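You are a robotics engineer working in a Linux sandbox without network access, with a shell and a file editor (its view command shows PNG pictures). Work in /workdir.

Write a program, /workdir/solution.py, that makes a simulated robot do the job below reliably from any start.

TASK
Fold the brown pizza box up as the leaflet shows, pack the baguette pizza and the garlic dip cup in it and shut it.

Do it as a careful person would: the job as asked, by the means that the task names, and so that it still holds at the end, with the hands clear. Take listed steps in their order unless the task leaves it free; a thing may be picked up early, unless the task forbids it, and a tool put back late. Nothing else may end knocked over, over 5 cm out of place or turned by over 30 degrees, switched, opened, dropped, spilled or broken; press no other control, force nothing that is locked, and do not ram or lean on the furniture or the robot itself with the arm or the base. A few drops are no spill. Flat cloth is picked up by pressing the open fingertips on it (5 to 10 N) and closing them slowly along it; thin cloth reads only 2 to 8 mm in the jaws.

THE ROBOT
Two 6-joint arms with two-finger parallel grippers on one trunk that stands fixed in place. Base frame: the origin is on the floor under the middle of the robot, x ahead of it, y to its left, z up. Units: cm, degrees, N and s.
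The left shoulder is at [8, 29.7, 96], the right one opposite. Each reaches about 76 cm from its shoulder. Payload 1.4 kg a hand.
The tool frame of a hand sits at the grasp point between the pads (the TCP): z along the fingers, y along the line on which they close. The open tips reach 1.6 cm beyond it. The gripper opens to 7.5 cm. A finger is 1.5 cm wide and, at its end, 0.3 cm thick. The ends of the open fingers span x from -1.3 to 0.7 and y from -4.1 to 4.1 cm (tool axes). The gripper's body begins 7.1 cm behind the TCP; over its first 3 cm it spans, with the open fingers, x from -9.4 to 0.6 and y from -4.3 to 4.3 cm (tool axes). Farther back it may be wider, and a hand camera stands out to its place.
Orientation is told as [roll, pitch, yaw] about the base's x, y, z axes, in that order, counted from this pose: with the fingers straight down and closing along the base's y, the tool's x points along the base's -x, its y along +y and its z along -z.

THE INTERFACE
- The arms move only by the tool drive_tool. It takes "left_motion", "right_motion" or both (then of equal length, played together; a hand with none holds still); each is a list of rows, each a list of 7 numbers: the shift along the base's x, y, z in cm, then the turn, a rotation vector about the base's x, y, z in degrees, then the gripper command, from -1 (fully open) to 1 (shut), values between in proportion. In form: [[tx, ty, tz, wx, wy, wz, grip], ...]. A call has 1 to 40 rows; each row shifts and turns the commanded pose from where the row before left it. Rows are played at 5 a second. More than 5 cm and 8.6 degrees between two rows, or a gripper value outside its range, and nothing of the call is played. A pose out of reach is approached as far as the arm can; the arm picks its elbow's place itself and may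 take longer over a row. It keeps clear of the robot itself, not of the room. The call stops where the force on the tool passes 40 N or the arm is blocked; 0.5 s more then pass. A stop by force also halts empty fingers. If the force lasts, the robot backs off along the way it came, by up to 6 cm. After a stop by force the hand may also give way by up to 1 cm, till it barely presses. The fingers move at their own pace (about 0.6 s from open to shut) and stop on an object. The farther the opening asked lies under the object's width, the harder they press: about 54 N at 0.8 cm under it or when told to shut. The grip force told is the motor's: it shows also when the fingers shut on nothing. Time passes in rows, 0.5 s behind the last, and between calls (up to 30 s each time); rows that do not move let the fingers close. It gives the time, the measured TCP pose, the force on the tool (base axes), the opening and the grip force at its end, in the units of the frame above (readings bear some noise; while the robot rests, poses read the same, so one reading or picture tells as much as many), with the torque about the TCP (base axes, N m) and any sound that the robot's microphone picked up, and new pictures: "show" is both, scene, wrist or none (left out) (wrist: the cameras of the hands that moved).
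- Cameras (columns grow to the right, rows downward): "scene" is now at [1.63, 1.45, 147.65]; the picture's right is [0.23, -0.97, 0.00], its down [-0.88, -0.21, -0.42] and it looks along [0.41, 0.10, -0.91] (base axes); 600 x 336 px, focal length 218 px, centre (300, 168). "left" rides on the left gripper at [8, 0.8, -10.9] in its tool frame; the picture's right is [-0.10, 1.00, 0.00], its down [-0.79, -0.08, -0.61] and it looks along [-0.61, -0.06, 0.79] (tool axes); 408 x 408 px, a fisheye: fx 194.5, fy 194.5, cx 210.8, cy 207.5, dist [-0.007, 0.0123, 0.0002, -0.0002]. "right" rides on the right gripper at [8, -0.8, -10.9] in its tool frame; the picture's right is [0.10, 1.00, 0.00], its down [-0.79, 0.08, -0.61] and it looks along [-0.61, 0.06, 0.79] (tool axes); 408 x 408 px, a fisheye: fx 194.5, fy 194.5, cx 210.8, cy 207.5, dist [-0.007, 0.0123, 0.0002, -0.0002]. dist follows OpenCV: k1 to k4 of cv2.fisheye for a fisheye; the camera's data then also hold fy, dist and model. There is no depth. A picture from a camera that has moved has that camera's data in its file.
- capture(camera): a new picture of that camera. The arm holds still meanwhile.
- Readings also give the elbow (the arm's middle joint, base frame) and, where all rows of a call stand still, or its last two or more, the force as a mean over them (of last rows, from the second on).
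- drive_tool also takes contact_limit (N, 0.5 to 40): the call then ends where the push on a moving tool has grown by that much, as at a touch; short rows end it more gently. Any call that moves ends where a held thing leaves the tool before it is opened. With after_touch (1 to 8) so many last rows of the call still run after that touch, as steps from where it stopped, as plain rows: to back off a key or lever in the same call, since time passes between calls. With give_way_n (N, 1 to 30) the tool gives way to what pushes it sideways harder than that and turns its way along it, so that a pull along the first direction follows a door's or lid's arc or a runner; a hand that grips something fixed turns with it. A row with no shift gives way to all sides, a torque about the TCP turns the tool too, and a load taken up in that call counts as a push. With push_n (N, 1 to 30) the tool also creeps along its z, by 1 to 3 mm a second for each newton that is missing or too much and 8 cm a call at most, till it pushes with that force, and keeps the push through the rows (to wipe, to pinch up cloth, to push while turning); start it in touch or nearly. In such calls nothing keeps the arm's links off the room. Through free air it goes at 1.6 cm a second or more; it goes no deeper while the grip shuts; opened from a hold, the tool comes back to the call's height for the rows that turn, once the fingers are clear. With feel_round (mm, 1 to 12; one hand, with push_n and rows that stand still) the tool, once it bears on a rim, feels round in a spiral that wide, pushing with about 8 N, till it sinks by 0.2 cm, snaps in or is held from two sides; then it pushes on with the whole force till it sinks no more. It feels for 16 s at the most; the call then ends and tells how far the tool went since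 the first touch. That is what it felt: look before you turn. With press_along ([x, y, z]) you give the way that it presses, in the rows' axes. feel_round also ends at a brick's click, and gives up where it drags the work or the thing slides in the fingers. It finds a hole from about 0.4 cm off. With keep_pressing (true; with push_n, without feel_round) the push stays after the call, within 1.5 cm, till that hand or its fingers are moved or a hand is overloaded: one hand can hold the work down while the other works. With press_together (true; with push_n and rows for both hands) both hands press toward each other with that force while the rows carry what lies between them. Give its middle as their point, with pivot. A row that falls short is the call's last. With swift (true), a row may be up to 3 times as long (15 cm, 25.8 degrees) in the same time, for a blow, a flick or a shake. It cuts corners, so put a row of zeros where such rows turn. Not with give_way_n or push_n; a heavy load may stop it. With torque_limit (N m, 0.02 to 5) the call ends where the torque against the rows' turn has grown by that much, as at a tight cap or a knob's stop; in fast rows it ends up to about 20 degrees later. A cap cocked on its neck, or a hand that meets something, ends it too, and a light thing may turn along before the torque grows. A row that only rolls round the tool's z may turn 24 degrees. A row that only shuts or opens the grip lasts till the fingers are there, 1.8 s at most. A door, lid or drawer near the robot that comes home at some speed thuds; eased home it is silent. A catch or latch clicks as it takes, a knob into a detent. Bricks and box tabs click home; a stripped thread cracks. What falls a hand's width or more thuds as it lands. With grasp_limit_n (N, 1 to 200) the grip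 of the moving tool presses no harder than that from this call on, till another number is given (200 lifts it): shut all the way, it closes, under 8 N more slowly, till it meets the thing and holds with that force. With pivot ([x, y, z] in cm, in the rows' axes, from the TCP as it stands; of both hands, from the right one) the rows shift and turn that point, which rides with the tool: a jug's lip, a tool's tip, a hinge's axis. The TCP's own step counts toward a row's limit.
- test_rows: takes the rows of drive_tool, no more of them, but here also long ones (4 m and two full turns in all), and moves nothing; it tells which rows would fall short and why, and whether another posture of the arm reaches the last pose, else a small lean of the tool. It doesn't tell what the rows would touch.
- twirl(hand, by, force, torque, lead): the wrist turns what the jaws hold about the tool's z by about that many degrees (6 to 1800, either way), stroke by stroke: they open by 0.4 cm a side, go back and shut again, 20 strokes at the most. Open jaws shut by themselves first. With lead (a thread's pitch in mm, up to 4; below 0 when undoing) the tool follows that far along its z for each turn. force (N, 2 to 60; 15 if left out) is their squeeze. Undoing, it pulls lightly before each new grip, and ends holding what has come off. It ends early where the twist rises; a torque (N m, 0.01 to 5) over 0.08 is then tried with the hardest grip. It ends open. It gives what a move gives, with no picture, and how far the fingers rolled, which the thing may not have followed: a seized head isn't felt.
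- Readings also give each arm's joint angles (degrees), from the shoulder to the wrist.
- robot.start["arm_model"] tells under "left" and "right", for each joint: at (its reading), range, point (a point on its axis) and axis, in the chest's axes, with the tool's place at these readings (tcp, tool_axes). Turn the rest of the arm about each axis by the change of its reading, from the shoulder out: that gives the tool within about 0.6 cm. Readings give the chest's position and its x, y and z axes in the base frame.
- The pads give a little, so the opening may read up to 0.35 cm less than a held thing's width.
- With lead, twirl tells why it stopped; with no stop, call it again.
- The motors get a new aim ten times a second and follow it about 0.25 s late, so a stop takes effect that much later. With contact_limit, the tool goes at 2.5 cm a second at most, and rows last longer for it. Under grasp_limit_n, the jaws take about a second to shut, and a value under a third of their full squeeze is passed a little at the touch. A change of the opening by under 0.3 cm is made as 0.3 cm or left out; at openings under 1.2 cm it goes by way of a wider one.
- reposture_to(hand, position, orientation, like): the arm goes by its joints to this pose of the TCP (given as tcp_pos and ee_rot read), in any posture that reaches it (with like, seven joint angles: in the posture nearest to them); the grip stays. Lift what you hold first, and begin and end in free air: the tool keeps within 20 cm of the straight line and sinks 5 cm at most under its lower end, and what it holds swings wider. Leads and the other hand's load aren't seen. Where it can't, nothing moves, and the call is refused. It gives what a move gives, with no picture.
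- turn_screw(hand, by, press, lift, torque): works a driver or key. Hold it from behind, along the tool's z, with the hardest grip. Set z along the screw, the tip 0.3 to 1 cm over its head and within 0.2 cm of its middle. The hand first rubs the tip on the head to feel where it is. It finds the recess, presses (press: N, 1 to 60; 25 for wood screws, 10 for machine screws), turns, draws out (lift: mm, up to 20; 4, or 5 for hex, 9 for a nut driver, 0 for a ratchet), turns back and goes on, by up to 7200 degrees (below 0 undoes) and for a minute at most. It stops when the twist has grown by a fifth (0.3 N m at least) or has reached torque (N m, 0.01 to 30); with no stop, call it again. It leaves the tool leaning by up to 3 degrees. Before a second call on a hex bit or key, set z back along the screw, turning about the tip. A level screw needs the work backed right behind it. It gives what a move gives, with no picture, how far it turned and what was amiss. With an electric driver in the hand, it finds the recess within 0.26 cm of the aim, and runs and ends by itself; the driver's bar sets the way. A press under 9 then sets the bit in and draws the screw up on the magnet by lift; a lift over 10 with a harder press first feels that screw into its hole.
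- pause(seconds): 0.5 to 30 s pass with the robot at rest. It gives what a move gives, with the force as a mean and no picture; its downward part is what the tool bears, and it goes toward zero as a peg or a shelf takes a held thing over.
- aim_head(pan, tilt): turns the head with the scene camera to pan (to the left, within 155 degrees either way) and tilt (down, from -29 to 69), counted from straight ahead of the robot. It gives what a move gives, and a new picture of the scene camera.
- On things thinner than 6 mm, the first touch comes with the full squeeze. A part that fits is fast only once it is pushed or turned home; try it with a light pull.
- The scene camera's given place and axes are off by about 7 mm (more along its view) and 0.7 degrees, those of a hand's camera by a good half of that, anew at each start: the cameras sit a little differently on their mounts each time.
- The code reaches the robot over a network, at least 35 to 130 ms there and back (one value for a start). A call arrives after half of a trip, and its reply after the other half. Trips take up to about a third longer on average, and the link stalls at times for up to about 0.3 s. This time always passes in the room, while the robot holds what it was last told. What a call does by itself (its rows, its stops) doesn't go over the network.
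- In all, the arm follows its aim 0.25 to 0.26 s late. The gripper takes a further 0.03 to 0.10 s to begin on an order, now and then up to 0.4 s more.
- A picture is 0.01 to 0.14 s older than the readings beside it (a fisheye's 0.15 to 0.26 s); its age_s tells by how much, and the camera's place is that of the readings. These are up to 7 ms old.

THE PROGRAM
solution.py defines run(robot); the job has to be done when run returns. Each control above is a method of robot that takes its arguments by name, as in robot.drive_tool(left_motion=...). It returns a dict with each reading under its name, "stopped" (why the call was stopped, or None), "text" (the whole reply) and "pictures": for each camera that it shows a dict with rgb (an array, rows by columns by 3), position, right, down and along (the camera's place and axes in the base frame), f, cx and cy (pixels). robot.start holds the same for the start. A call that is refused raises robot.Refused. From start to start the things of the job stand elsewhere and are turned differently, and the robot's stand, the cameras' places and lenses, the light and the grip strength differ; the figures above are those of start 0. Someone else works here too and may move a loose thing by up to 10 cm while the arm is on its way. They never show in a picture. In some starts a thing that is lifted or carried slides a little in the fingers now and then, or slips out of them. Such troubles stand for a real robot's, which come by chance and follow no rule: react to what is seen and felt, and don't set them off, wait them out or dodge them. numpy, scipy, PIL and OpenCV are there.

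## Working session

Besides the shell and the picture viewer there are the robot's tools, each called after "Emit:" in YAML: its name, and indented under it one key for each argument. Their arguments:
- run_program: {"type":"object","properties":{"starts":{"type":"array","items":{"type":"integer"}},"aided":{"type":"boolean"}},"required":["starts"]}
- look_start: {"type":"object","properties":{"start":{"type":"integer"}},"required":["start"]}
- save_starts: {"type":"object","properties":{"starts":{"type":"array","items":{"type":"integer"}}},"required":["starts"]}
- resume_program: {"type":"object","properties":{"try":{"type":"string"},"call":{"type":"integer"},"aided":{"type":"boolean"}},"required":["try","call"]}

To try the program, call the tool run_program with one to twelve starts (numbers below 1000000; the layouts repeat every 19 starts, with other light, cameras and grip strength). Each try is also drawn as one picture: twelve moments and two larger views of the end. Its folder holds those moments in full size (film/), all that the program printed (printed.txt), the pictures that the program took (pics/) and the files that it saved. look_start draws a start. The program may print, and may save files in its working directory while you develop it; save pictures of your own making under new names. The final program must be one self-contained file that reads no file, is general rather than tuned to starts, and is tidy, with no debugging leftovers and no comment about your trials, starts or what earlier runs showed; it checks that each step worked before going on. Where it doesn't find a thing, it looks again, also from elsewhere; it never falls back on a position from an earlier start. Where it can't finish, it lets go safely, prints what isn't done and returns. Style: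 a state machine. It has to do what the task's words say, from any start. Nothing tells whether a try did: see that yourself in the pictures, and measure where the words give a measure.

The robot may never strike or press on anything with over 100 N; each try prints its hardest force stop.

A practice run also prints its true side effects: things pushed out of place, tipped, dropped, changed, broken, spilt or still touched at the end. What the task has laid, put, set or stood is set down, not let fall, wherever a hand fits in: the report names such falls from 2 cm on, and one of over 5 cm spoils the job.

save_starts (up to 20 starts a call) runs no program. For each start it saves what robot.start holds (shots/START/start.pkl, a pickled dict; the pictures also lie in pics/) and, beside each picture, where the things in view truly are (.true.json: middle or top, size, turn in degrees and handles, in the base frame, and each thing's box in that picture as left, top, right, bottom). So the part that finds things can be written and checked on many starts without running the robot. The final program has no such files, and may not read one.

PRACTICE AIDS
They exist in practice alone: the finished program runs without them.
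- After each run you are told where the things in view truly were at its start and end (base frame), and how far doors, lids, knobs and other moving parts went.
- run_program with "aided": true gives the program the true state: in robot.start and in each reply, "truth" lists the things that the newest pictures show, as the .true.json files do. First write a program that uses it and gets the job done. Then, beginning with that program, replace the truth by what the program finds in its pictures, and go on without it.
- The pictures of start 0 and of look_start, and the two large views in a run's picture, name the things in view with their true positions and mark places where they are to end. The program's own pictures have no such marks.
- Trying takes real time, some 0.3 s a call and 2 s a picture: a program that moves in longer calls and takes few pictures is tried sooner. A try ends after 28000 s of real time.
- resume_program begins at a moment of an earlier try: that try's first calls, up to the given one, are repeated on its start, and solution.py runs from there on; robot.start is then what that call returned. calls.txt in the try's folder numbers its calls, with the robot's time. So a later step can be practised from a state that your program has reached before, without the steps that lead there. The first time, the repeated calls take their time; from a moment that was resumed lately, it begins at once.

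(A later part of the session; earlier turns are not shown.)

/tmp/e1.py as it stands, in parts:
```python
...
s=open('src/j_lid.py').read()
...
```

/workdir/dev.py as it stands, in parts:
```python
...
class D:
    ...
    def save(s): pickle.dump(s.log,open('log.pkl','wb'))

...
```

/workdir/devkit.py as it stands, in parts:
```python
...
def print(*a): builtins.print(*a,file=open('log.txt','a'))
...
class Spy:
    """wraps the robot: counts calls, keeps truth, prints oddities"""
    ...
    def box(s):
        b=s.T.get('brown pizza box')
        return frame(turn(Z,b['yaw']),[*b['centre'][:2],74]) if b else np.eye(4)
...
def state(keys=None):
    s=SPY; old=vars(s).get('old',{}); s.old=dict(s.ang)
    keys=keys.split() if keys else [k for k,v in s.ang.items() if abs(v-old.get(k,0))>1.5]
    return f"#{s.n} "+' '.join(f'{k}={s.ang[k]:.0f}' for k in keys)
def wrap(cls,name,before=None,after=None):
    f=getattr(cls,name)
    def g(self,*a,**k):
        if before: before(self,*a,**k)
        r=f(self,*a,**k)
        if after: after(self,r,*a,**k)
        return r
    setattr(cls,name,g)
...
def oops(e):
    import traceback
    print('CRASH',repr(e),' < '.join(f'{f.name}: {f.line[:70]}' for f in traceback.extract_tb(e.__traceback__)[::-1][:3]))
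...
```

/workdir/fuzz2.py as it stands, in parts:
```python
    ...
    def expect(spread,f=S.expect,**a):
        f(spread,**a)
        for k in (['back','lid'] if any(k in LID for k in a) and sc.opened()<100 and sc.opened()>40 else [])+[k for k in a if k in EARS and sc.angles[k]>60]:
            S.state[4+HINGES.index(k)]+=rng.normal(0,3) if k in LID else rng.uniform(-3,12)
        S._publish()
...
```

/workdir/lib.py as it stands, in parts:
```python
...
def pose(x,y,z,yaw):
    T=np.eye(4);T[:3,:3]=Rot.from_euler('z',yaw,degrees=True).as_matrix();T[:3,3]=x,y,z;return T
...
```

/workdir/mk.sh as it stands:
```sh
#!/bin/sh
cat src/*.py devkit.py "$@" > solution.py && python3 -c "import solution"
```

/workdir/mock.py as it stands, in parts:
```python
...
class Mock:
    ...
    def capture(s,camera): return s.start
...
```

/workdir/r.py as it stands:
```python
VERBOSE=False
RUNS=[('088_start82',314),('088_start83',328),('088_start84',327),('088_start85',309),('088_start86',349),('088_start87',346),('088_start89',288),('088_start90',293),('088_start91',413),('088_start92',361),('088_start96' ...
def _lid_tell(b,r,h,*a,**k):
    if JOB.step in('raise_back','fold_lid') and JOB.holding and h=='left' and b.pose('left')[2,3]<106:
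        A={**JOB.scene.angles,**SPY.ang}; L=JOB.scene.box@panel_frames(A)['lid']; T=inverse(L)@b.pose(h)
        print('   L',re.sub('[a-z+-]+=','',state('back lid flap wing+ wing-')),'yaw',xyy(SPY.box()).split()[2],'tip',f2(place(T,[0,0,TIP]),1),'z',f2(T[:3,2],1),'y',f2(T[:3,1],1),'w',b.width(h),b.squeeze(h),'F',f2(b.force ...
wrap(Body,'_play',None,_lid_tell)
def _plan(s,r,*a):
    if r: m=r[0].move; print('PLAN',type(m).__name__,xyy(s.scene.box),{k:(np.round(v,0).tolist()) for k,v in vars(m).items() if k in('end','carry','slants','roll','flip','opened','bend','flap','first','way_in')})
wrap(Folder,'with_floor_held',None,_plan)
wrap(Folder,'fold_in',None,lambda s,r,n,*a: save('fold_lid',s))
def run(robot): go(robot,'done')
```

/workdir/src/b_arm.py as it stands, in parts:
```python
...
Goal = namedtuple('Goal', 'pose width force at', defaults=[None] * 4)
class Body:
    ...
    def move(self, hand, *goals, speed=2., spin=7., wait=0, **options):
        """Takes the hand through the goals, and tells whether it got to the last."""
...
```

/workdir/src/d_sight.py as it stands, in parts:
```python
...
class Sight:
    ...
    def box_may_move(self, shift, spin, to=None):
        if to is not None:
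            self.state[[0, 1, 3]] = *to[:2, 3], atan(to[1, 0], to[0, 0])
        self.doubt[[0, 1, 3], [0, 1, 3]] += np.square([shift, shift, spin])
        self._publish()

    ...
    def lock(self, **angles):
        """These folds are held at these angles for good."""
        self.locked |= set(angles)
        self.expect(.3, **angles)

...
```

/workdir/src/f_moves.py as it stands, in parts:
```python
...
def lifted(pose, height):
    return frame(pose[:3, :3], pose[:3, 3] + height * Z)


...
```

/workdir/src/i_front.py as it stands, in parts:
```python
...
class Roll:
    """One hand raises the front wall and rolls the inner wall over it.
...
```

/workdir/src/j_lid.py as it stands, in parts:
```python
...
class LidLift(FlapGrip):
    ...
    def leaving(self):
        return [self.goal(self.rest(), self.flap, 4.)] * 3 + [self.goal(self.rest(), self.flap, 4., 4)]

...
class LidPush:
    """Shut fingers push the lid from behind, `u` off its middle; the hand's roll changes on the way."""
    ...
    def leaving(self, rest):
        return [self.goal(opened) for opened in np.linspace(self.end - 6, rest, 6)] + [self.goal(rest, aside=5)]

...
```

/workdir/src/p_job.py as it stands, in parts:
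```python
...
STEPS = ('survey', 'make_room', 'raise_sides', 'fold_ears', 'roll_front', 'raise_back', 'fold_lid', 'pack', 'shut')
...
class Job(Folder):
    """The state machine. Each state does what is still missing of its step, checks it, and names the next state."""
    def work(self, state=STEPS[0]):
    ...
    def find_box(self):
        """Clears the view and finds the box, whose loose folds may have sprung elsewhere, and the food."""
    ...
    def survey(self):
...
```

View /workdir/view/a.png

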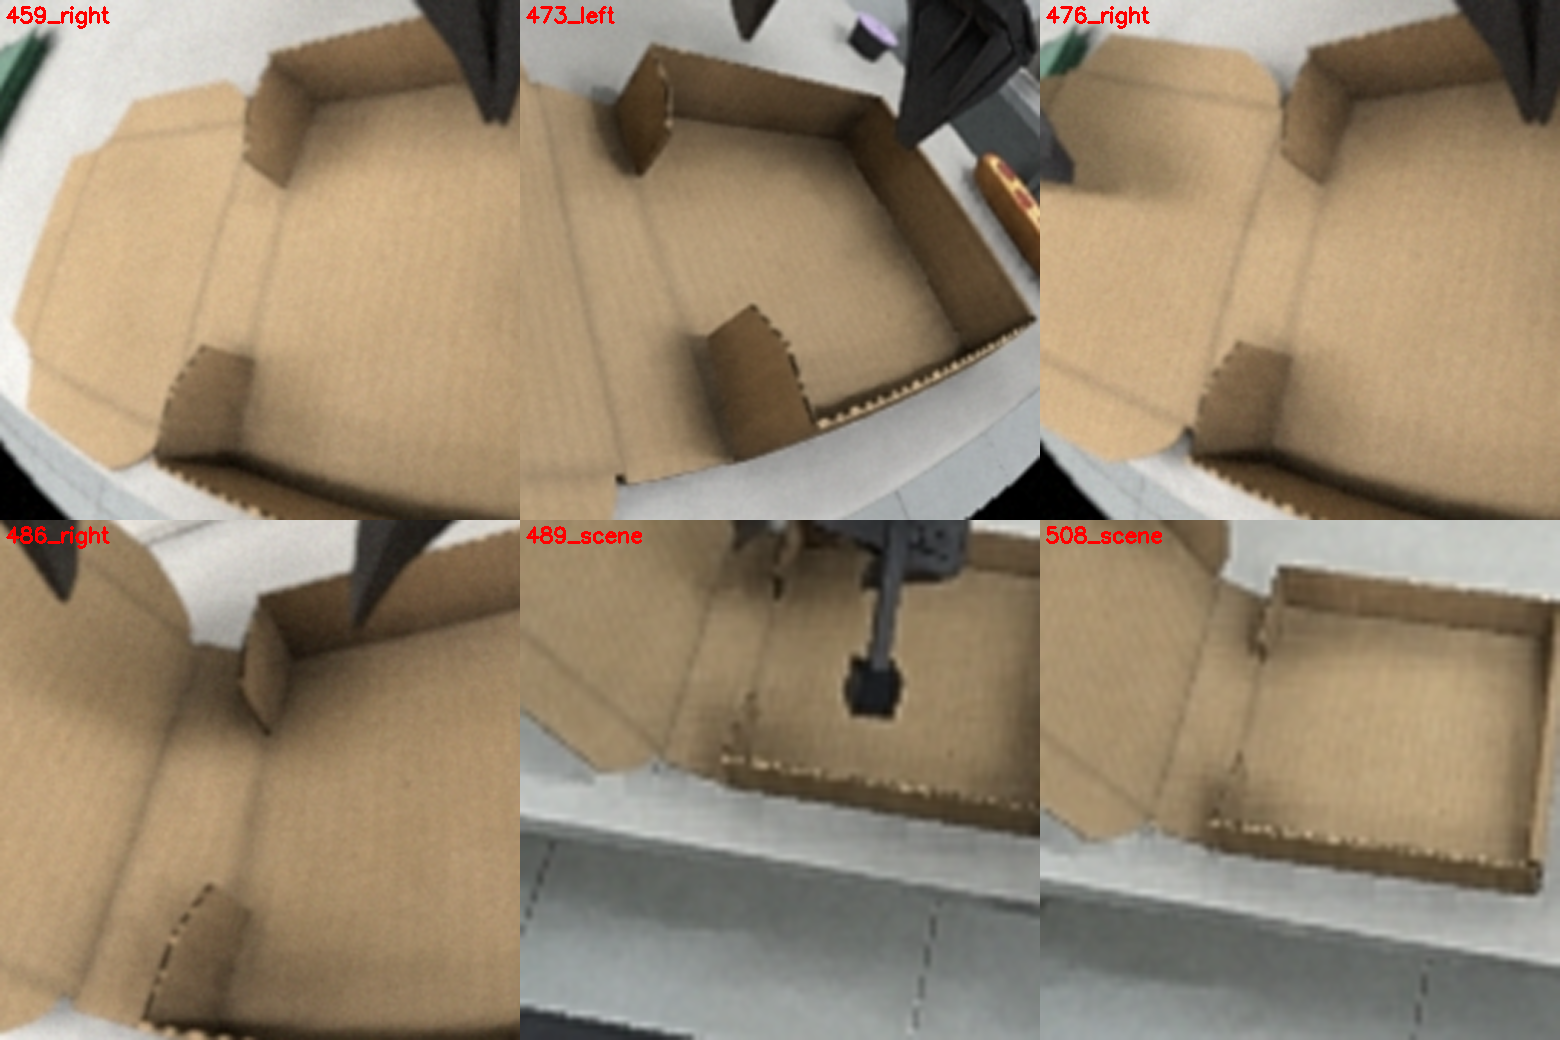

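```bash
cd /workdir && sed -n 125,241p src/b_arm.py; cat devkit.py
```

```text
              (-1.4, .5, -1.6, .7), (-2.5, .5, -1.9, .6), (0, .3, -.2, .5), (-1.2, .3, -.2, .5), (0, .15, 1.1, .4))
    balls += [(x, s * (width / 2 + y), z, r) for s in (-1, 1) for x, y, z, r in finger]
    return np.array(balls)


def arm_balls(hand, q, width):
    """Spheres over the hand and wrist, and spheres over the upper arm and forearm."""
    links = links_of(hand, q)
    _, S, E, J, W, _ = links.points
    side, k = links.axes[1], links.axes[4]
    wrist = [[*(J + 1.5 * side), 4], [*(J - 1.5 * side), 4], [*(W + 3.5 * k), 3.8], [*(W + 8 * k), 4.2], [*W, 3.6]]
    knee = E + 6 * (sin(q[1] + q[2] - 90) * cross(side, Z) + cos(q[1] + q[2] - 90) * Z)
    t = np.linspace(0, 1, 6)[:, None]
    return (np.vstack([placed_balls(links.tool, hand_balls(width)), wrist]),
            np.vstack([np.c_[S + t * (E - S), 4.5 + 1.5 * t], np.c_[knee + t * (J - knee), 5.2 - 1.4 * t]]))


def body_gap(hand, q, width):
    """How far the hand is from the zone that the robot keeps free round its platform, mast and upper arm."""
    balls, arm = arm_balls(hand, q, width)
    platform = np.hypot(np.maximum(balls[:, 0] - 16.5, 0), np.maximum(balls[:, 2] - 89, 0))
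    mast = np.hypot(balls[:, 0], balls[:, 1]) - 13
    return min((np.minimum(platform, mast) - balls[:, 3]).min(), gap(balls[:-5], arm[:6])) - .9


def gap(A, B):
    return (cdist(A[:, :3], B[:, :3]) - A[:, None, 3] - B[None, :, 3]).min(initial=99.)


Goal = namedtuple('Goal', 'pose width force at', defaults=[None] * 4)


class Body:
    """Drives the two arms to true poses and keeps the newest readings."""

    def __init__(self, robot):
        self.robot, self.reading = robot, robot.start
        self.arms = {hand: Arm(hand) for hand in HANDS}
        self.aim = {hand: self.read_pose(hand) for hand in HANDS}
        self.opening = {hand: min(self.width(hand), OPEN) for hand in HANDS}
        self.clicks = 0

    def read_pose(self, hand):
        R = Rotation.from_euler('xyz', self.reading[hand + '_ee_rot'], degrees=True).as_matrix()
        return frame(R @ FINGERS_DOWN, self.reading[hand + '_tcp_pos'])

    def load(self, hand):
        return (joints_of(hand, self.read_pose(hand)) - joints_of(hand, self.aim[hand])) * JOINT_STIFFNESS

    def pose(self, hand):
        return self.arms[hand].true_pose(self.read_pose(hand), self.load(hand))

    def joints(self, hand):
        return joints_of(hand, self.pose(hand))

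    def balls(self, hand):
        return np.vstack(arm_balls(hand, self.joints(hand), self.width(hand)))

    def width(self, hand):
        return self.reading[hand + '_gripper_width']

    def squeeze(self, hand):
        return self.reading[hand + '_grasp_force']

    def _row(self, hand, step):
        return [*map(float, step), float(np.clip(1 - 2 * self.opening[hand] / OPEN, -1, 1))]

    def _rows_to(self, hand, aim, speed, spin):
        step = step_between(self.aim[hand], aim)
        n = int(max(np.linalg.norm(step[:3]) / speed, np.linalg.norm(step[3:]) / spin)) + 1
        self.aim[hand] = aim
        return [self._row(hand, step / n)] * n

    def _play(self, hand, rows, **options):
        """Tells whether all the rows were played."""
        for first in range(0, len(rows), 40):
            self.reading = self.robot.drive_tool(**{hand + '_motion': rows[first:first + 40]}, **options)
            self._listen()
            short = HANDS if self.reading['stopped'] else [hand] * (hand + ' hand out of reach' in self.reading['text'])
            self.aim.update({each: self.read_pose(each) for each in short})
            if short:
                return False
        return True

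    def move(self, hand, *goals, speed=2., spin=7., wait=0, **options):
        """Takes the hand through the goals, and tells whether it got to the last."""
        rows, idle, braced = [], other(hand), self.aim[other(hand)]
        for goal in goals:
            if goal.width is not None:
                self.opening[hand] = goal.width
            aim = self.aim[hand]
            if goal.pose is not None:
                aim = links_of(hand, self.arms[hand].command(goal.pose, goal.force, goal.at)).tool
            rows += self._rows_to(hand, aim, speed, spin)
        if self._play(hand, rows + [self._row(hand, np.zeros(6))] * wait, **options):
            return True
        if apart(self.aim[idle], braced)[0] > .7:  # a stop slackens the other arm too
            self._play(idle, self._rows_to(idle, braced, 1., 4.))
        return False

    def strayed(self, hand):
        """In free air: tells whether the tool rests off its aim, and then counts on from where it is."""
        shift, spin = apart(self.aim[hand], self.read_pose(hand))
        if shift < .7 and spin < 2.2:
            return False
        self.aim[hand] = self.read_pose(hand)
        return True

    def pause(self, seconds):
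        self.reading = self.robot.pause(seconds=seconds)
        self._listen()

    def _listen(self):
        self.clicks += sum(line.count('click') for line in self.reading['text'].split('\n') if line.startswith('heard'))

    def aim_head(self, pan, tilt):
        self.reading = self.robot.aim_head(pan=pan, tilt=tilt)

# ---- dev only
import pickle, os, builtins, time
def print(*a): builtins.print(*a,file=open('log.txt','a'))
f2=lambda a,n=2: ' '.join(f'{x:.{n}f}' for x in np.ravel(a))
SHORT={'left side':'side-','right side':'side+','left front ear':'fear-','right front ear':'fear+','left back ear':'bear-','right back ear':'bear+','front wall':'front','wall top':'top','inner wall':'inner','back wall':'back','lid':'lid','left lid wing':'wing-','right lid wing':'wing+','lid flap':'flap'}
class Spy:
    """wraps the robot: counts calls, keeps truth, prints oddities"""
    def __init__(s,robot,n=0):
        s.r=robot; s.n=n; s.Refused=robot.Refused; s.start=robot.start; s.ang={}; s.T={}; s.t=0; s.take(robot.start)
    def take(s,r):
        t=r.get('truth') or []; s.t=r.get('t',s.t)
        if isinstance(t,dict): t=t['things']
        for a in t:
            n=a['name'].replace('brown pizza box ',''); s.T[n]=a
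            if n in SHORT: s.ang[SHORT[n]]=a['now']
    def box(s):
        b=s.T.get('brown pizza box')
        return frame(turn(Z,b['yaw']),[*b['centre'][:2],74]) if b else np.eye(4)
    def __getattr__(s,k):
        f=getattr(s.r,k)
        def g(**a):
            B=s.box(); r=f(**a); s.n+=1; s.take(r); d=step_between(B,s.box())
            if np.hypot(*d[:2])>.4 or abs(d[5])>2: print(f'  #{s.n} box moved',f2(d[[0,1,5]],1))
            for l in r.get('text','').split('\n'):
                if k!='capture' and l and not l.startswith(('t:','left_','right_','chest','head','left joints','right joints','stops so','picture')): print(f'  #{s.n} !',l[:110])
            return r
        return g
SPY=None
_observe=Sight.observe
def observe(self,shot,*a,**k):
    before=self.state.copy(),self.doubt.copy(),dict(self.postures); t=time.time()
    ok=_observe(self,shot,*a,**k); s=SPY
    if s is None: return ok
    v=shot.view
    if KEEP: pickle.dump(dict(pic=v.lens,camera=v.camera,rest=shot[1:],before=before,after=self.state.copy(),mounts=self.mounts,ang=dict(s.ang),T=dict(s.T),food=dict(self.scene.food)),open(f'shot_{s.n:04d}.pkl','wb'))
    d=step_between(s.box(),self.scene.box)
    off=' '.join(f'{n}={self.scene.angles[n]:.0f}/{s.ang[n]:.0f}~{self.spread(n):.0f}' for n in s.ang if abs(self.scene.angles[n]-s.ang[n])>3)
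    if VERBOSE or not ok or off!=getattr(self,'off',''): print(f'  #{s.n} see {v.camera[0]} {"ok" if ok else "NO"}',f2(d[[0,1,2,5]],1) if s.T else '',off)
    self.off=off
    return ok
Sight.observe=observe; KEEP=True; VERBOSE=True
def state(keys=None):
    s=SPY; old=vars(s).get('old',{}); s.old=dict(s.ang)
    keys=keys.split() if keys else [k for k,v in s.ang.items() if abs(v-old.get(k,0))>1.5]
    return f"#{s.n} "+' '.join(f'{k}={s.ang[k]:.0f}' for k in keys)
def wrap(cls,name,before=None,after=None):
    f=getattr(cls,name)
    def g(self,*a,**k):
        if before: before(self,*a,**k)
        r=f(self,*a,**k)
        if after: after(self,r,*a,**k)
        return r
    setattr(cls,name,g)
def xyy(T): return f2([T[0,3],T[1,3],atan(T[1,0],T[0,0])],1)
wrap(Worker,'slide',lambda s,st: print('SLIDE',xyy(s.scene.box),'->',xyy(st)),lambda s,r,st: print('  slid',xyy(s.scene.box)))
wrap(Worker,'plan_slide',None,lambda s,r,st: print('  slide from',xyy(s.scene.box),r and (r.hand,f2(r.move.grip[:2,3],0),f2(r.move.grip[:3,1],1),f2(r.move.grip[:3,2],1))))
def foodtruth(n):
    t=SPY.T.get({'cup':'garlic dip cup','baguette':'baguette pizza'}[n]); return f2([*t['centre'],t['yaw'],t['tilt']],1) if t else ''
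wrap(Worker,'pick',lambda s,h,n,c: print('CARRY',h,n,xyy(c.start),'->',xyy(c.end),'true',foodtruth(n)))
wrap(Worker,'see_food',None,lambda s,r,h,n,**k: print(f'  #{SPY.n} food',n,k or '',r is not None and xyy(r),'true',foodtruth(n)))
wrap(Worker,'check_held',lambda s,h,n: print(f'  #{SPY.n} held',h,s.body.width(h),s.body.squeeze(h),f2(s.body.pose(h)[:3,2],1),'true',foodtruth(n)))
wrap(Stroke,'anchor',None,lambda s,r,p,w: print(f'STROKE #{SPY.n} t{SPY.t:.0f} from {s.bend:.0f} end {s.end:.0f}',f2(s.choices,1),f'inset {s.inset:.2f} z {s.tip[2]-s.crease[2]:.2f} skew {s.skew:.1f}'))
wrap(Stroke,'feel',None,lambda s,r,p,w: print(f'  felt {s.inset:.2f}'))
wrap(Stroke,'gain',lambda s: vars(s).get('told') or (print('  ->',state()),setattr(s,'told',1)))
def save(tag,job):
    body=job.body; r,rd=body.robot,body.reading; body.robot=body.reading=None
    class P(pickle.Pickler):
        def reducer_override(self,o):
            if isinstance(o,type) and o.__name__ in globals() and globals()[o.__name__] is o: return eval,('__import__("builtins").CLASSES["%s"]'%o.__name__,)
            return NotImplemented
    P(open(f'state_{SPY.n}.pkl','wb')).dump((SPY.n,SPY.ang,SPY.T,tag,job)); body.robot,body.reading=r,rd
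    print(f'=== {tag} at #{SPY.n} t={SPY.t:.0f}',state())
def begin(robot,run=None):
    global SPY,JOB
    SPY=Spy(robot); builtins.CLASSES=globals()
    if robot.start['t']==0: JOB=Job(SPY); return JOB,'survey'
    def miss(r):
        j=pickle.load(open(f'/workdir/runs/{r[0]}/state_{r[1]}.pkl','rb'))[4]
        return sum(np.linalg.norm(j.body.aim[h][:3,3]-robot.start[h+'_tcp_pos']) for h in HANDS)+abs(float([l.split()[1] for l in open(f'/workdir/runs/{r[0]}/calls.txt') if l.split()[0]==str(r[1])][0])-robot.start['t'])/5
    if isinstance(run,list): run=min(run,key=miss)
    SPY.n,SPY.ang,SPY.T,tag,JOB=pickle.load(open(f'/workdir/runs/{run[0]}/state_{run[1]}.pkl','rb')); SPY.take(SPY.start)
    vars(JOB).setdefault("misses",Counter()); JOB.body.robot,JOB.body.reading=SPY,SPY.start; vars(JOB.scene).setdefault('packed',set(getattr(JOB,'packed',())))
    return JOB,tag
class Until(Exception): pass
def go(robot,until,run=None):
    job,st=begin(robot,run)
    def after(s,r):
        save(r,s)
        if r==until!='done': raise Until
    for n in STEPS+('recover',): wrap(Job,n,None,after)
    try: job.work(st); print('END',f't={SPY.t:.0f}',state(' '.join(SPY.ang)))
    except Until: pass
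    except Exception as e: oops(e); return None
    return job
def away(): SPY.aim_head(pan=150,tilt=-25)
def oops(e):
    import traceback
    print('CRASH',repr(e),' < '.join(f'{f.name}: {f.line[:70]}' for f in traceback.extract_tb(e.__traceback__)[::-1][:3]))
wrap(Folder,'sweep_ear',None,lambda s,r,e,*a: print('EAR',e,state()))
import re
ROLLING=[0]
wrap(Folder,'roll_over',lambda s: ROLLING.__setitem__(0,1))
wrap(Folder,'press_tabs',None,lambda s,r: ROLLING.__setitem__(0,0))
def _tell(b,r,h,*a,**k):
    if ROLLING[0] and JOB.holding and JOB.step=='roll_front':
        T=inverse(SPY.box())@b.pose(h)
        print('   R',h[0],re.sub('[a-z+-]+=','',state('front top inner')),'|',re.sub(r'#\S+|[a-z+-]+=','',state('side+ side- fear+ fear-')),'tip',f2(place(T,[0,0,TIP]),1),'lean',f2(atan(T[1,2],-T[2,2]),0),'w',b.width(h),b.squeeze(h),'F',f2(b.force(h),0),'c',b.clicks)
wrap(Body,'_play',None,_tell)
wrap(Folder,'plan_ridge',None,lambda s,r,av,l,*a: l<0 and print('  RIDGE',a,r and r.move.spot[0]))
_hold=Worker.hold
def hold(self,o):
    try: return _hold(self,o)
    except Setback as e: print('  hold:',e); raise
Worker.hold=hold
def _shut_tell(b,r,h,*a,**k):
    if SHUTTING[0] and (JOB.holding or SHUTTING[0]>1):
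        SHUTTING[0]=2; B=SPY.box(); T=inverse(B)@b.pose('left'); H=inverse(B)@b.pose('right'); w=b.width('left')
        tips=sorted([place(T,[0,s*w/2,TIP]) for s in (-1,1)],key=lambda p:p[1])
        print('   S',h[0],re.sub('[a-z+-]+=','',state('back lid flap')),'box',xyy(B),'front',f2(tips[0],1),'rear',f2(tips[1][1:],1),'sq',b.squeeze('left'),'F',f2(b.force('left'),0),'| hold',f2(place(H,[0,0,TIP]),1),'F',f2(b.force('right'),0))
SHUTTING=[0]
wrap(Folder,'shut_lid',lambda s: SHUTTING.__setitem__(0,1),lambda s,r: SHUTTING.__setitem__(0,0))
wrap(Body,'_play',None,_shut_tell)
_reconsider=Sight.reconsider
def reconsider(self,shot,g):
    global SPY
    s,SPY=SPY,None; before=self.state.copy(),self.doubt.copy(),dict(self.postures)
    ok=_reconsider(self,shot,g); SPY=s; v=shot.view
    pickle.dump(dict(pic=v.lens,camera=v.camera,rest=shot[1:],before=before,after=self.state.copy(),mounts=self.mounts,ang=dict(s.ang),T=dict(s.T),food=dict(self.scene.food)),open(f'shot_{s.n:04d}.pkl','wb'))
    print(f'  #{s.n} find',ok,f2(step_between(s.box(),self.scene.box)[[0,1,2,5]],1),' '.join(f'{n}={self.scene.angles[n]:.0f}/{s.ang[n]:.0f}' for n in s.ang if abs(self.scene.angles[n]-s.ang[n])>4 and n not in self.locked))
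    return ok
Sight.reconsider=reconsider
EARING=[None]
wrap(Folder,'sweep_ear',lambda s,e,*a: EARING.__setitem__(0,e),lambda s,r,*a: EARING.__setitem__(0,None))
def _ear_tell(b,r,h,*a,**k):
    e=EARING[0]
    if e and TELL_EARS and JOB.holding and h not in JOB.holding:
        T=inverse(SPY.box())@b.pose(h)
        print('   E',h[0],state(e+' side'+e[-1]),'est',f2([JOB.scene.angles[e],JOB.scene.angles['side'+e[-1]]],0),'tip',f2(place(T,[0,0,TIP]),1),'z',f2(T[:3,2],2),'x',f2(T[:3,0],1),'F',f2(b.force(h),0))
wrap(Body,'_play',None,_ear_tell); TELL_EARS=False
wrap(Worker,'reseat',None,lambda s,r,h: print('  reseat',f2(s.holding[h].spot,1),'bears',f2(s.holding[h].bearing(s.body.pose(h)),1)))
Body.force=lambda s,h: np.array(s.reading[h+'_force'])
```

```bash
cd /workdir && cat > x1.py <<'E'
def run(robot):
    global SPY
    SPY=Spy(robot,443)
    P=builtins.print
    for c in ('scene','left','right'): SPY.capture(camera=c)
    P(SPY.ang); P(SPY.T.get('brown pizza box'))
    P({k:v for k,v in robot.start.items() if k.startswith(('left_','right_','stopped'))})
E
./mk.sh r.py x1.py
```

```text
(no output)
```

Emit:
resume_program:
  try: "114_start153"
  call: 443
  aided: true

```text
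start 153: the program ran to its end; ended at 1069 s after 3 calls; force stops 1, the hardest at 40 N; side effects: pizza box is still touched; pizza box lid is still touched; picture: runs/116_start153/film.png
truly, at the start (base frame, cm): brown pizza box middle [48.4, 15.7, 74.1], turned -8.0 degrees; baguette pizza middle [40.6, -15.4, 75.3], turned 47.0 degrees; brown pizza box inside top [48.5, 15.9, 74.3], turned -8.0 degrees; garlic dip cup middle [66.9, -14.8, 75.4], turned 3.0 degrees; brown pizza box left lid wing middle [41.6, 40.2, 74.1], turned to 0.0 degrees (shut 90.0, open 0.0); brown pizza box lid flap middle [53.2, 49.1, 74.1], turned to 0.0 degrees (shut 90.0, open 0.0); brown pizza box lid middle [51.7, 38.4, 74.1], turned to 0.0 degrees (shut 90.0, open 0.0); brown pizza box left back ear middle [39.0, 28.8, 74.1], turned to 0.0 degrees (shut 90.0, open 0.0); brown pizza box back wall middle [50.1, 27.3, 74.1], turned to -0.0 degrees (shut 90.0, open 0.0); brown pizza box right lid wing middle [61.9, 37.2, 74.1], turned to 0.0 degrees (shut 90.0, open 0.0); folded green t-shirt middle [54.1, 85.8, 76.9], turned -89.0 degrees; folded green t-shirt middle [54.8, 86.1, 74.9], turned -91.0 degrees; brown pizza box left side middle [37.3, 17.3, 74.1], turned to 0.0 degrees (shut 90.0, open 0.0)
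truly, at the end (base frame, cm): brown pizza box middle [42.8, 9.8, 74.1], turned 0.0 degrees; baguette pizza middle [42.2, -18.1, 75.3], turned 0.0 degrees; brown pizza box inside top [42.8, 10.0, 74.3], turned 0.0 degrees; garlic dip cup middle [66.9, -14.8, 75.4], turned 3.0 degrees; brown pizza box lid flap middle [42.8, 6.9, 92.1], turned to 11.0 degrees (shut 90.0, open 0.0); brown pizza box inner wall middle [42.8, 0.9, 76.5], turned to 98.6 degrees (shut 90.0, open 0.0); brown pizza box front wall middle [42.8, 0.2, 76.3], turned to 89.4 degrees (shut 90.0, open 0.0); brown pizza box wall top middle [42.8, 0.5, 78.5], turned to 80.3 degrees (shut 90.0, open 0.0); brown pizza box lid middle [42.7, 14.6, 84.6], turned to 66.2 degrees (shut 90.0, open 0.0); brown pizza box right side middle [51.9, 9.8, 76.3], turned to 88.6 degrees (shut 90.0, open 0.0); brown pizza box left lid wing middle [32.5, 14.3, 84.8], turned to 0.0 degrees (shut 90.0, open 0.0); brown pizza box right lid wing middle [53.0, 14.5, 84.8], turned to 0.1 degrees (shut 90.0, open 0.0); brown pizza box left side middle [33.7, 9.7, 76.3], turned to 88.6 degrees (shut 90.0, open 0.0); brown pizza box right back ear middle [49.4, 19.2, 76.3], turned to 87.5 degrees (shut 90.0, open 0.0); brown pizza box back wall middle [42.7, 20.1, 76.2], turned to 68.2 degrees (shut 90.0, open 0.0); brown pizza box left back ear middle [36.0, 18.7, 76.3], turned to 94.8 degrees (shut 90.0, open 0.0)
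truly, parts that move: brown pizza box left lid wing turns from 90 (shut) to 0 (open) degrees: 0 at the start, 0 to 0 on the way, 0 at the end; brown pizza box lid flap turns from 90 (shut) to 0 (open) degrees: 0 at the start, 0 to 31.5 on the way, 11 at the end; brown pizza box lid turns from 90 (shut) to 0 (open) degrees: 0 at the start, -0.2 to 66.2 on the way, 66.2 at the end; brown pizza box left back ear turns from 90 (shut) to 0 (open) degrees: 0 at the start, -28 to 172 on the way, 94.8 at the end; brown pizza box back wall turns from 90 (shut) to 0 (open) degrees: -0 at the start, -0 to 68.2 on the way, 68.2 at the end; brown pizza box right lid wing turns from 90 (shut) to 0 (open) degrees: 0 at the start, 0 to 0.1 on the way, 0.1 at the end; brown pizza box left side turns from 90 (shut) to 0 (open) degrees: 0 at the start, 0 to 146.8 on the way, 88.6 at the end; brown pizza box right back ear turns from 90 (shut) to 0 (open) degrees: 0 at the start, -27.9 to 158.3 on the way, 87.5 at the end
{'flap': 11.0, 'inner': 98.6, 'front': 89.4, 'fear+': 89.5, 'top': 80.3, 'lid': 66.2, 'side+': 88.6, 'fear-': 89.5, 'wing-': 0.0, 'wing+': 0.1, 'side-': 88.6, 'bear+': 87.5, 'back': 68.2, 'bear-': 94.8}
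{'name': 'brown pizza box', 'centre': [42.8, 9.8, 74.1], 'size': [18.1, 19.1, 0.3], 'yaw': 0.0, 'tilt': 0, 'foot_top_z': [74.0, 74.3]}
{'stopped': None, 'left_tcp_pos': [42.33, 11.56, 90.1], 'left_ee_rot': [-33.6, 3.9, 0.3], 'left_force': [-1.2, 0.9, 0.4], 'left_mean force': [-0.51, 0.49, 0.85], 'left_ft_torque': [0.0, 0.01, 0.01], 'left_gripper_width': 0.0, 'left_grasp_force': 9.7, 'left_joint angles': [12.5, 36.3, 0.0, 81.9, 57.2, 56.5, 15.4], 'left_elbow': [23.2, 26.18, 117.3], 'right_tcp_pos': [45.59, 5.27, 75.6], 'right_ee_rot': [20.7, -0.2, 0.7], 'right_force': [-0.9, 0.3, 18.8], 'right_mean force': [-0.41, 0.13, 18.78], 'right_ft_torque': [0.09, -0.06, 0.02], 'right_gripper_width': 0.0, 'right_grasp_force': 0.1, 'right_joint angles': [33.8, 71.1, 0.0, 46.8, 50.3, 72.8, 34.8], 'right_elbow': [28.41, -15.01, 104.59]}
```

```bash
cd /workdir && cat > x1.py <<'E'
def run(robot):
    global SPY,JOB
    SPY=Spy(robot,443); builtins.CLASSES=globals()
    SPY.start=dict(robot.start,pictures={c:SPY.capture(camera=c)['pictures'][c] for c in ('scene','left','right')})
    job=JOB=Job(SPY); s=job.sight; b=job.body
    s.state[2]=74; s.doubt[[0,1,2,3],[0,1,2,3]]=1,1,.5,4
    s.box_may_move(0,0,SPY.box()); s.expect(2,**SPY.ang); s.lock(**Roll.LOCKED); job.front_raised=True; job.step='raise_back'
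    b.move('left',*LidPush(job.scene,130,0,(-15,0),1).leaving(55),speed=3,wait=1)
    b.move('right',Goal(lifted(b.pose('right'),9)),wait=2)
    SPY.capture(camera='scene'); s.expect(2,back=SPY.ang['back'],lid=SPY.ang['lid']); print('rest',state('back lid flap'))
    job.survey(); save('raise_back',job)
    for n in STEPS+('recover',): wrap(Job,n,None,lambda s,r: save(r,s))
    def stop(s,r): raise Until
    wrap(Folder,'shut_lid',None,stop)
    try: job.work('fold_lid')
    except Until: pass
    except Exception as e: oops(e)
    job.find_box(); print('END',state(' '.join(SPY.ang)))
E
./mk.sh r.py x1.py
```

```text
(no output)
```

Emit:
resume_program:
  try: "114_start153"
  call: 443
  aided: true

```text
start 153: the program ran to its end; ended at 2211 s after 417 calls; force stops 0; side effects: baguette pizza on the floor; picture: runs/117_start153/film.png
truly, at the start (base frame, cm): brown pizza box middle [48.4, 15.7, 74.1], turned -8.0 degrees; baguette pizza middle [40.6, -15.4, 75.3], turned 47.0 degrees; brown pizza box inside top [48.5, 15.9, 74.3], turned -8.0 degrees; garlic dip cup middle [66.9, -14.8, 75.4], turned 3.0 degrees; brown pizza box left lid wing middle [41.6, 40.2, 74.1], turned to 0.0 degrees (shut 90.0, open 0.0); brown pizza box lid flap middle [53.2, 49.1, 74.1], turned to 0.0 degrees (shut 90.0, open 0.0); brown pizza box lid middle [51.7, 38.4, 74.1], turned to 0.0 degrees (shut 90.0, open 0.0); brown pizza box left back ear middle [39.0, 28.8, 74.1], turned to 0.0 degrees (shut 90.0, open 0.0); brown pizza box back wall middle [50.1, 27.3, 74.1], turned to -0.0 degrees (shut 90.0, open 0.0); brown pizza box right lid wing middle [61.9, 37.2, 74.1], turned to 0.0 degrees (shut 90.0, open 0.0); folded green t-shirt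 middle [54.1, 85.8, 76.9], turned -89.0 degrees; folded green t-shirt middle [54.8, 86.1, 74.9], turned -91.0 degrees; brown pizza box left side middle [37.3, 17.3, 74.1], turned to 0.0 degrees (shut 90.0, open 0.0)
truly, at the end (base frame, cm): brown pizza box middle [41.5, 5.8, 74.1], turned -8.0 degrees; baguette pizza middle [33.6, -48.4, 1.3], turned 11.0 degrees; brown pizza box inside top [41.5, 6.0, 74.3], turned -8.0 degrees; garlic dip cup middle [66.9, -14.8, 75.4], turned 3.0 degrees; brown pizza box lid flap middle [44.6, 29.1, 91.9], turned to 65.4 degrees (shut 90.0, open 0.0); brown pizza box left lid wing middle [35.3, 24.6, 84.3], turned to 89.0 degrees (shut 90.0, open 0.0); brown pizza box lid middle [44.0, 24.6, 83.1], turned to 30.4 degrees (shut 90.0, open 0.0)
truly, parts that move: brown pizza box left lid wing turns from 90 (shut) to 0 (open) degrees: 0 at the start, -1.4 to 150.4 on the way, 89 at the end; brown pizza box lid flap turns from 90 (shut) to 0 (open) degrees: 0 at the start, -9.5 to 121.8 on the way, 65.4 at the end; brown pizza box lid turns from 90 (shut) to 0 (open) degrees: 0 at the start, 0 to 66.2 on the way, 30.4 at the end; brown pizza box left back ear turns from 90 (shut) to 0 (open) degrees: 0 at the start, 0 to 94.8 on the way, 94.4 at the end; brown pizza box back wall turns from 90 (shut) to 0 (open) degrees: -0 at the start, -0 to 68.2 on the way, 23.1 at the end; brown pizza box right lid wing turns from 90 (shut) to 0 (open) degrees: 0 at the start, 0 to 149.3 on the way, 88.3 at the end; brown pizza box left side turns from 90 (shut) to 0 (open) degrees: 0 at the start, 0 to 88.6 on the way, 88.6 at the end; brown pizza box inner wall turns from 90 (shut) to 0 (open) degrees: 98.6 at the start, 98.3 to 98.6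 on the way, 98.3 at the end
```

```bash
cd /workdir && ./W 117; grep -v "^   L\| see " runs/117_start153/log.txt | tail -60
```

```text
--- 117_start153
   SLIDE 41.4 -21.9 -6.7 -> 41.0 5.0 -6.0
   SLIDE 40.9 4.0 -8.1 -> 41.0 5.0 -2.0
  wing+ 1 lag 0 end 105 c15 s[-26, 5] in1                        grip z 0.0 w 0.23 | max 105 rest 61 | lid 28+29 > 29+25 flap -2
  wing+ 60 lag 42 end 154 c0 s[22, 22] in7                       grip z 2.2 w 0.23 | max 149 rest 88 | lid 29+25 > 30+25 flap -2
  wing- -1 lag 0 end 105 c0 s[-18, 5] in7                        grip z 0.0 w 0.23 | max 104 rest 60 | lid 30+25 > 29+25 flap -2
  wing- 59 lag 0 end 154 c15 s[35, 14] in1                       grip z 1.9 w 0.23 | max 150 rest 89 | lid 29+25 > 24+30 flap -2
  flap -3 end 122 roll -38                                       grip z 0.1 w 0.23 | max 122 rest 65 | lid 24+30 > 23+30 flap 65
PLAN WingTurn 41.5 5.5 -5.5 {'flip': -1, 'bend': -1.0, 'first': -1.0, 'end': 105, 'carry': 0, 'slants': [-18, 5], 'way_in': [7, 0], 'opened': 55.0}
PLAN WingTurn 41.4 5.6 -6.6 {'flip': 1, 'bend': 59.0, 'first': 59.0, 'end': 154, 'carry': 15, 'slants': [35, 14], 'way_in': [1, 5], 'opened': 54.0}
=== fold_lid at #601 t=1501 #601 
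PLAN FlapTurn 41.5 5.8 -7.0 {'end': 122, 'roll': -38, 'flip': 1, 'flap': -3.0, 'opened': 54.0, 'carry': 0}
=== fold_lid at #623 t=1561 #623 
=== pack at #624 t=1561 #624 
  #629 find True 0.0 -0.0 -0.3 0.6 flap=72/65
  #631 food baguette  False true 33.6 -48.4 1.3 11.0 0.0
  #640 food baguette  False true 33.6 -48.4 1.3 11.0 0.0
  #653 food baguette  58.9 26.1 -123.0 true 33.6 -48.4 1.3 11.0 0.0
pack: no way to carry the baguette
  #654 ! left hand out of reach, approached as far as the arm can: row 12 (row 12: joint 4 at its end (1 is at the shou
  #658 find True 0.1 -0.0 -0.2 0.7 flap=72/65
=== pack at #658 t=1659 #658 
  #660 find True 0.1 -0.0 -0.2 0.6 flap=72/65
  #662 food baguette  False true 33.6 -48.4 1.3 11.0 0.0
  #679 food baguette  False true 33.6 -48.4 1.3 11.0 0.0
  #689 food baguette  False true 33.6 -48.4 1.3 11.0 0.0
pack: cannot get a close look at the baguette
  #693 find True 0.1 -0.0 -0.2 0.7 flap=70/65
=== pack at #693 t=1745 #693 
  #695 find True 0.1 -0.0 -0.2 0.7 flap=70/65
  #698 food baguette  59.9 25.6 -129.0 true 33.6 -48.4 1.3 11.0 0.0
pack: no way to carry the baguette
  #702 find True 0.1 -0.0 -0.2 0.7 flap=70/65
=== pack at #702 t=1776 #702 
  #704 find True 0.1 -0.0 -0.2 0.7 flap=70/65
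  #706 food baguette  False true 33.6 -48.4 1.3 11.0 0.0
  #715 food baguette  False true 33.6 -48.4 1.3 11.0 0.0
  #734 food baguette  False true 33.6 -48.4 1.3 11.0 0.0
pack: cannot get a close look at the baguette
  #738 find True 0.2 -0.0 -0.2 0.7 flap=70/65
=== pack at #738 t=1881 #738 
  #740 find True 0.2 -0.0 -0.2 0.7 flap=70/65
  #742 food baguette  False true 33.6 -48.4 1.3 11.0 0.0
  #759 food baguette  False true 33.6 -48.4 1.3 11.0 0.0
  #777 food baguette  False true 33.6 -48.4 1.3 11.0 0.0
pack: cannot get a close look at the baguette
  #781 find True 0.2 -0.0 -0.2 0.6 flap=71/65
=== pack at #781 t=2002 #781 
  #783 find True 0.2 -0.0 -0.2 0.6 flap=71/65
  #785 food baguette  False true 33.6 -48.4 1.3 11.0 0.0
  #802 food baguette  False true 33.6 -48.4 1.3 11.0 0.0
  #812 food baguette  False true 33.6 -48.4 1.3 11.0 0.0
pack: cannot get a close look at the baguette
  #816 find True 0.2 -0.0 -0.2 0.6 
=== pack at #816 t=2091 #816 
  #818 find True 0.2 -0.0 -0.2 0.6 flap=69/65
  #821 food baguette  59.4 25.8 -126.0 true 33.6 -48.4 1.3 11.0 0.0
pack: no way to carry the baguette
  #825 find True 0.2 -0.0 -0.2 0.6 
=== pack at #825 t=2123 #825 
  #827 find True 0.2 -0.0 -0.2 0.6 
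  #829 food baguette  False true 33.6 -48.4 1.3 11.0 0.0
  #846 food baguette  False true 33.6 -48.4 1.3 11.0 0.0
  #856 food baguette  False true 33.6 -48.4 1.3 11.0 0.0
pack: cannot get a close look at the baguette
Not done: pack, shut
  #860 find True 0.2 -0.0 -0.2 0.6 
END #860 flap=65 inner=98 front=89 top=81 lid=30 side+=88 wing-=89 wing+=88 side-=89 bear+=87 back=23 bear-=94 fear-=90 fear+=90
```

```bash
cd /workdir && head -50 runs/117_start153/log.txt | cut -c1-200; ls runs/117_start153/pics | grep png | head -30 | tr '\n' ' '; ls runs/117_start153/state*
```

```text
  #448 box moved -1.8 -2.6 -2.0
rest #449 back=31 lid=32 flap=11
  #450 box moved -1.8 -5.2 -9.0
  #452 box moved 2.1 -24.0 4.0
  #452 ! heard: thud
  #455 find True 1.0 2.9 -0.0 0.1 
  #459 see l ok 1.0 1.5 0.2 0.2 inner=93/98~0 top=86/81~0
  #461 see l ok 1.0 1.4 0.2 0.2 inner=93/98~0 top=86/81~0 wing-=-3/0~1
  #463 see l ok 1.0 1.5 0.2 0.2 inner=93/98~0 top=86/81~0
=== raise_back at #493 t=1192 #493 lid=30 back=29 fear-=90 fear+=90
SLIDE 41.4 -21.9 -6.7 -> 41.0 5.0 -6.0
  slide from 41.4 -21.9 -6.7 ('right', '0 0', '-0.9 -0.5 0.0', '0.0 0.0 -1.0')
  #499 box moved -0.7 25.2 -3.0
  slide from 40.8 3.2 -9.6 ('left', '0 4', '0.9 -0.5 0.0', '0.0 0.0 -1.0')
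  #509 box moved 0.2 0.9 1.0
  slid 40.9 4.0 -8.1
PLAN WingTurn 41.0 5.0 -2.0 {'flip': 1, 'bend': 1.0, 'first': 1.0, 'end': 105, 'carry': 0, 'slants': [-18, 5], 'way_in': [1, 5], 'opened': 59.0}
SLIDE 40.9 4.0 -8.1 -> 41.0 5.0 -2.0
  slide from 40.9 4.0 -8.1 ('left', '0 4', '0.9 -0.5 0.0', '0.0 0.0 -1.0')
  #517 box moved 1.7 0.2 3.0
  #518 box moved -1.2 1.2 0.0
  slid 41.3 5.5 -5.5
PLAN WingTurn 41.3 5.5 -5.5 {'flip': 1, 'bend': 1.0, 'first': 1.0, 'end': 105, 'carry': 15, 'slants': [-26, 5], 'way_in': [1, 5], 'opened': 58.0}
   L #528 28 29 11 0 0 yaw -6.0 tip 16.4 30.4 1.1 z 0.4 -0.9 -0.0 y 0.0 0.0 -1.0 w 6.0 0.0 F -2 -1 -1
   L #529 28 29 11 0 0 yaw -6.0 tip 16.6 29.8 1.0 z 0.4 -0.9 -0.0 y 0.0 0.0 -1.0 w 6.0 0.1 F -0 -0 -0
   L #531 28 29 11 0 0 yaw -6.0 tip 11.5 28.0 -0.1 z 0.4 -0.9 0.0 y 0.0 0.0 -1.0 w 6.0 0.0 F 1 0 0
   L #532 28 29 11 0 0 yaw -6.0 tip 11.2 28.5 0.1 z 0.4 -0.9 0.0 y 0.0 0.0 -1.0 w 6.0 0.0 F 3 -0 0
   L #533 28 28 11 0 0 yaw -6.0 tip 11.2 28.6 0.0 z 0.4 -0.9 0.0 y 0.0 0.0 -1.0 w 0.23 32.3 F -0 -0 1
   L #535 27 53 -7 105 0 yaw -5.0 tip 8.1 28.8 1.6 z 0.0 -1.0 0.1 y 1.0 0.1 0.2 w 0.29 30.2 F 2 -2 2
   L #536 29 25 -2 61 0 yaw -5.0 tip 9.4 28.7 1.8 z 0.2 -1.0 0.2 y 0.9 0.0 -0.5 w 0.26 28.3 F -1 1 0
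   L #537 29 25 -2 61 0 yaw -5.0 tip 9.5 28.6 2.5 z 0.2 -0.9 0.3 y 0.9 0.0 -0.5 w 5.97 0.2 F -1 0 -0
   L #538 29 25 -2 61 0 yaw -5.0 tip 12.4 29.9 7.1 z 0.2 -0.9 0.3 y 0.9 0.0 -0.5 w 5.97 0.0 F 2 0 0
  #541 see l ok 0.2 -0.4 -0.2 -0.1 flap=12/-2~6 inner=93/98~0 top=86/81~0 wing+=64/61~3 back=26/29~1
  #543 see l ok 0.2 -0.4 -0.1 0.3 flap=8/-2~4 inner=93/98~0 top=86/81~0
PLAN WingTurn 41.3 5.2 -4.7 {'flip': -1, 'bend': 60.0, 'first': 102.0, 'end': 154, 'carry': 0, 'slants': [22, 22], 'way_in': [7, 0], 'opened': 55.0}
   L #549 29 25 -2 61 0 yaw -5.0 tip 9.6 34.2 2.4 z 0.2 -0.4 -0.9 y -1.0 -0.0 -0.2 w 6.12 0.1 F -0 0 -0
  #550 see l ok 0.2 -0.1 -0.2 0.4 flap=5/-2~4 inner=93/98~0 top=86/81~0
   L #551 29 25 -2 61 0 yaw -5.0 tip 8.8 26.9 1.2 z 0.2 -0.4 -0.9 y -1.0 0.0 -0.2 w 6.12 0.0 F 0 -0 -0
   L #552 29 25 -2 61 0 yaw -5.0 tip 9.0 27.6 1.3 z 0.2 -0.4 -0.9 y -1.0 0.0 -0.2 w 6.12 0.0 F -1 -0 0
   L #553 24 28 -2 99 0 yaw -6.0 tip 8.5 27.7 2.2 z 0.2 -0.4 -0.9 y -1.0 0.0 -0.2 w 0.23 31.7 F -2 -0 1
   L #555 27 25 -2 149 0 yaw -6.0 tip 6.8 27.7 1.1 z 0.8 -0.4 -0.4 y -0.5 0.0 -0.9 w 0.23 31.5 F 1 0 0
   L #556 31 21 -2 102 0 yaw -6.0 tip 8.5 27.7 2.3 z 0.2 -0.4 -0.9 y -1.0 0.0 -0.2 w 0.23 30.4 F -0 0 -1
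   L #557 30 25 -2 88 0 yaw -6.0 tip 8.5 28.0 1.7 z 0.2 -0.4 -0.9 y -1.0 -0.0 -0.2 w 6.0 0.0 F 1 -0 -0
   L #558 30 25 -2 88 0 yaw -6.0 tip 9.0 34.5 1.5 z 0.2 -0.4 -0.9 y -1.0 0.0 -0.2 w 6.0 0.0 F -0 -1 0
  #561 see l ok 0.3 -0.2 -0.2 0.5 inner=93/98~0 top=86/81~0
=== fold_lid at #561 t=1381 #561 
PLAN WingTurn 41.5 5.5 -5.5 {'flip': -1, 'bend': -1.0, 'first': -1.0, 'end': 105, 'carry': 0, 'slants': [-18, 5], 'way_in': [7, 0], 'opened': 55.0}
   L #568 30 25 -2 88 0 yaw -6.0 tip -10.9 34.7 0.1 z 0.4 -0.9 -0.0 y 0.0 0.0 -1.0 w 5.97 0.0 F 0 1 0
  #569 see l ok 0.2 -0.1 -0.2 0.2 flap=2/-2~1 inner=93/98~0 top=86/81~0
   L #570 30 25 -2 88 0 yaw -6.0 tip -11.0 27.8 -0.1 z 0.4 -0.9 0.0 y 0.0 -0.0 -1.0 w 5.97 0.1 F 1 1 1
498_scene.png 499_left.png 500_right.png 503_scene.png 508_scene.png 509_scene.png 513_left.png 515_left.png 517_left.png 519_left.png 523_right.png 525_right.png 527_right.png 529_right.png 532_scene.png 533_scene.png 535_right.png 537_left.png 540_scene.png 541_scene.png 543_right.png 545_left.png 548_scene.png 549_scene.png 551_right.png 556_scene.png 557_right.png 561_left.png 566_scene.png 567_left.png runs/117_start153/state_493.pkl
runs/117_start153/state_561.pkl
runs/117_start153/state_601.pkl
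runs/117_start153/state_623.pkl
runs/117_start153/state_624.pkl
runs/117_start153/state_658.pkl
runs/117_start153/state_693.pkl
runs/117_start153/state_702.pkl
runs/117_start153/state_738.pkl
runs/117_start153/state_781.pkl
runs/117_start153/state_816.pkl
runs/117_start153/state_825.pkl
```

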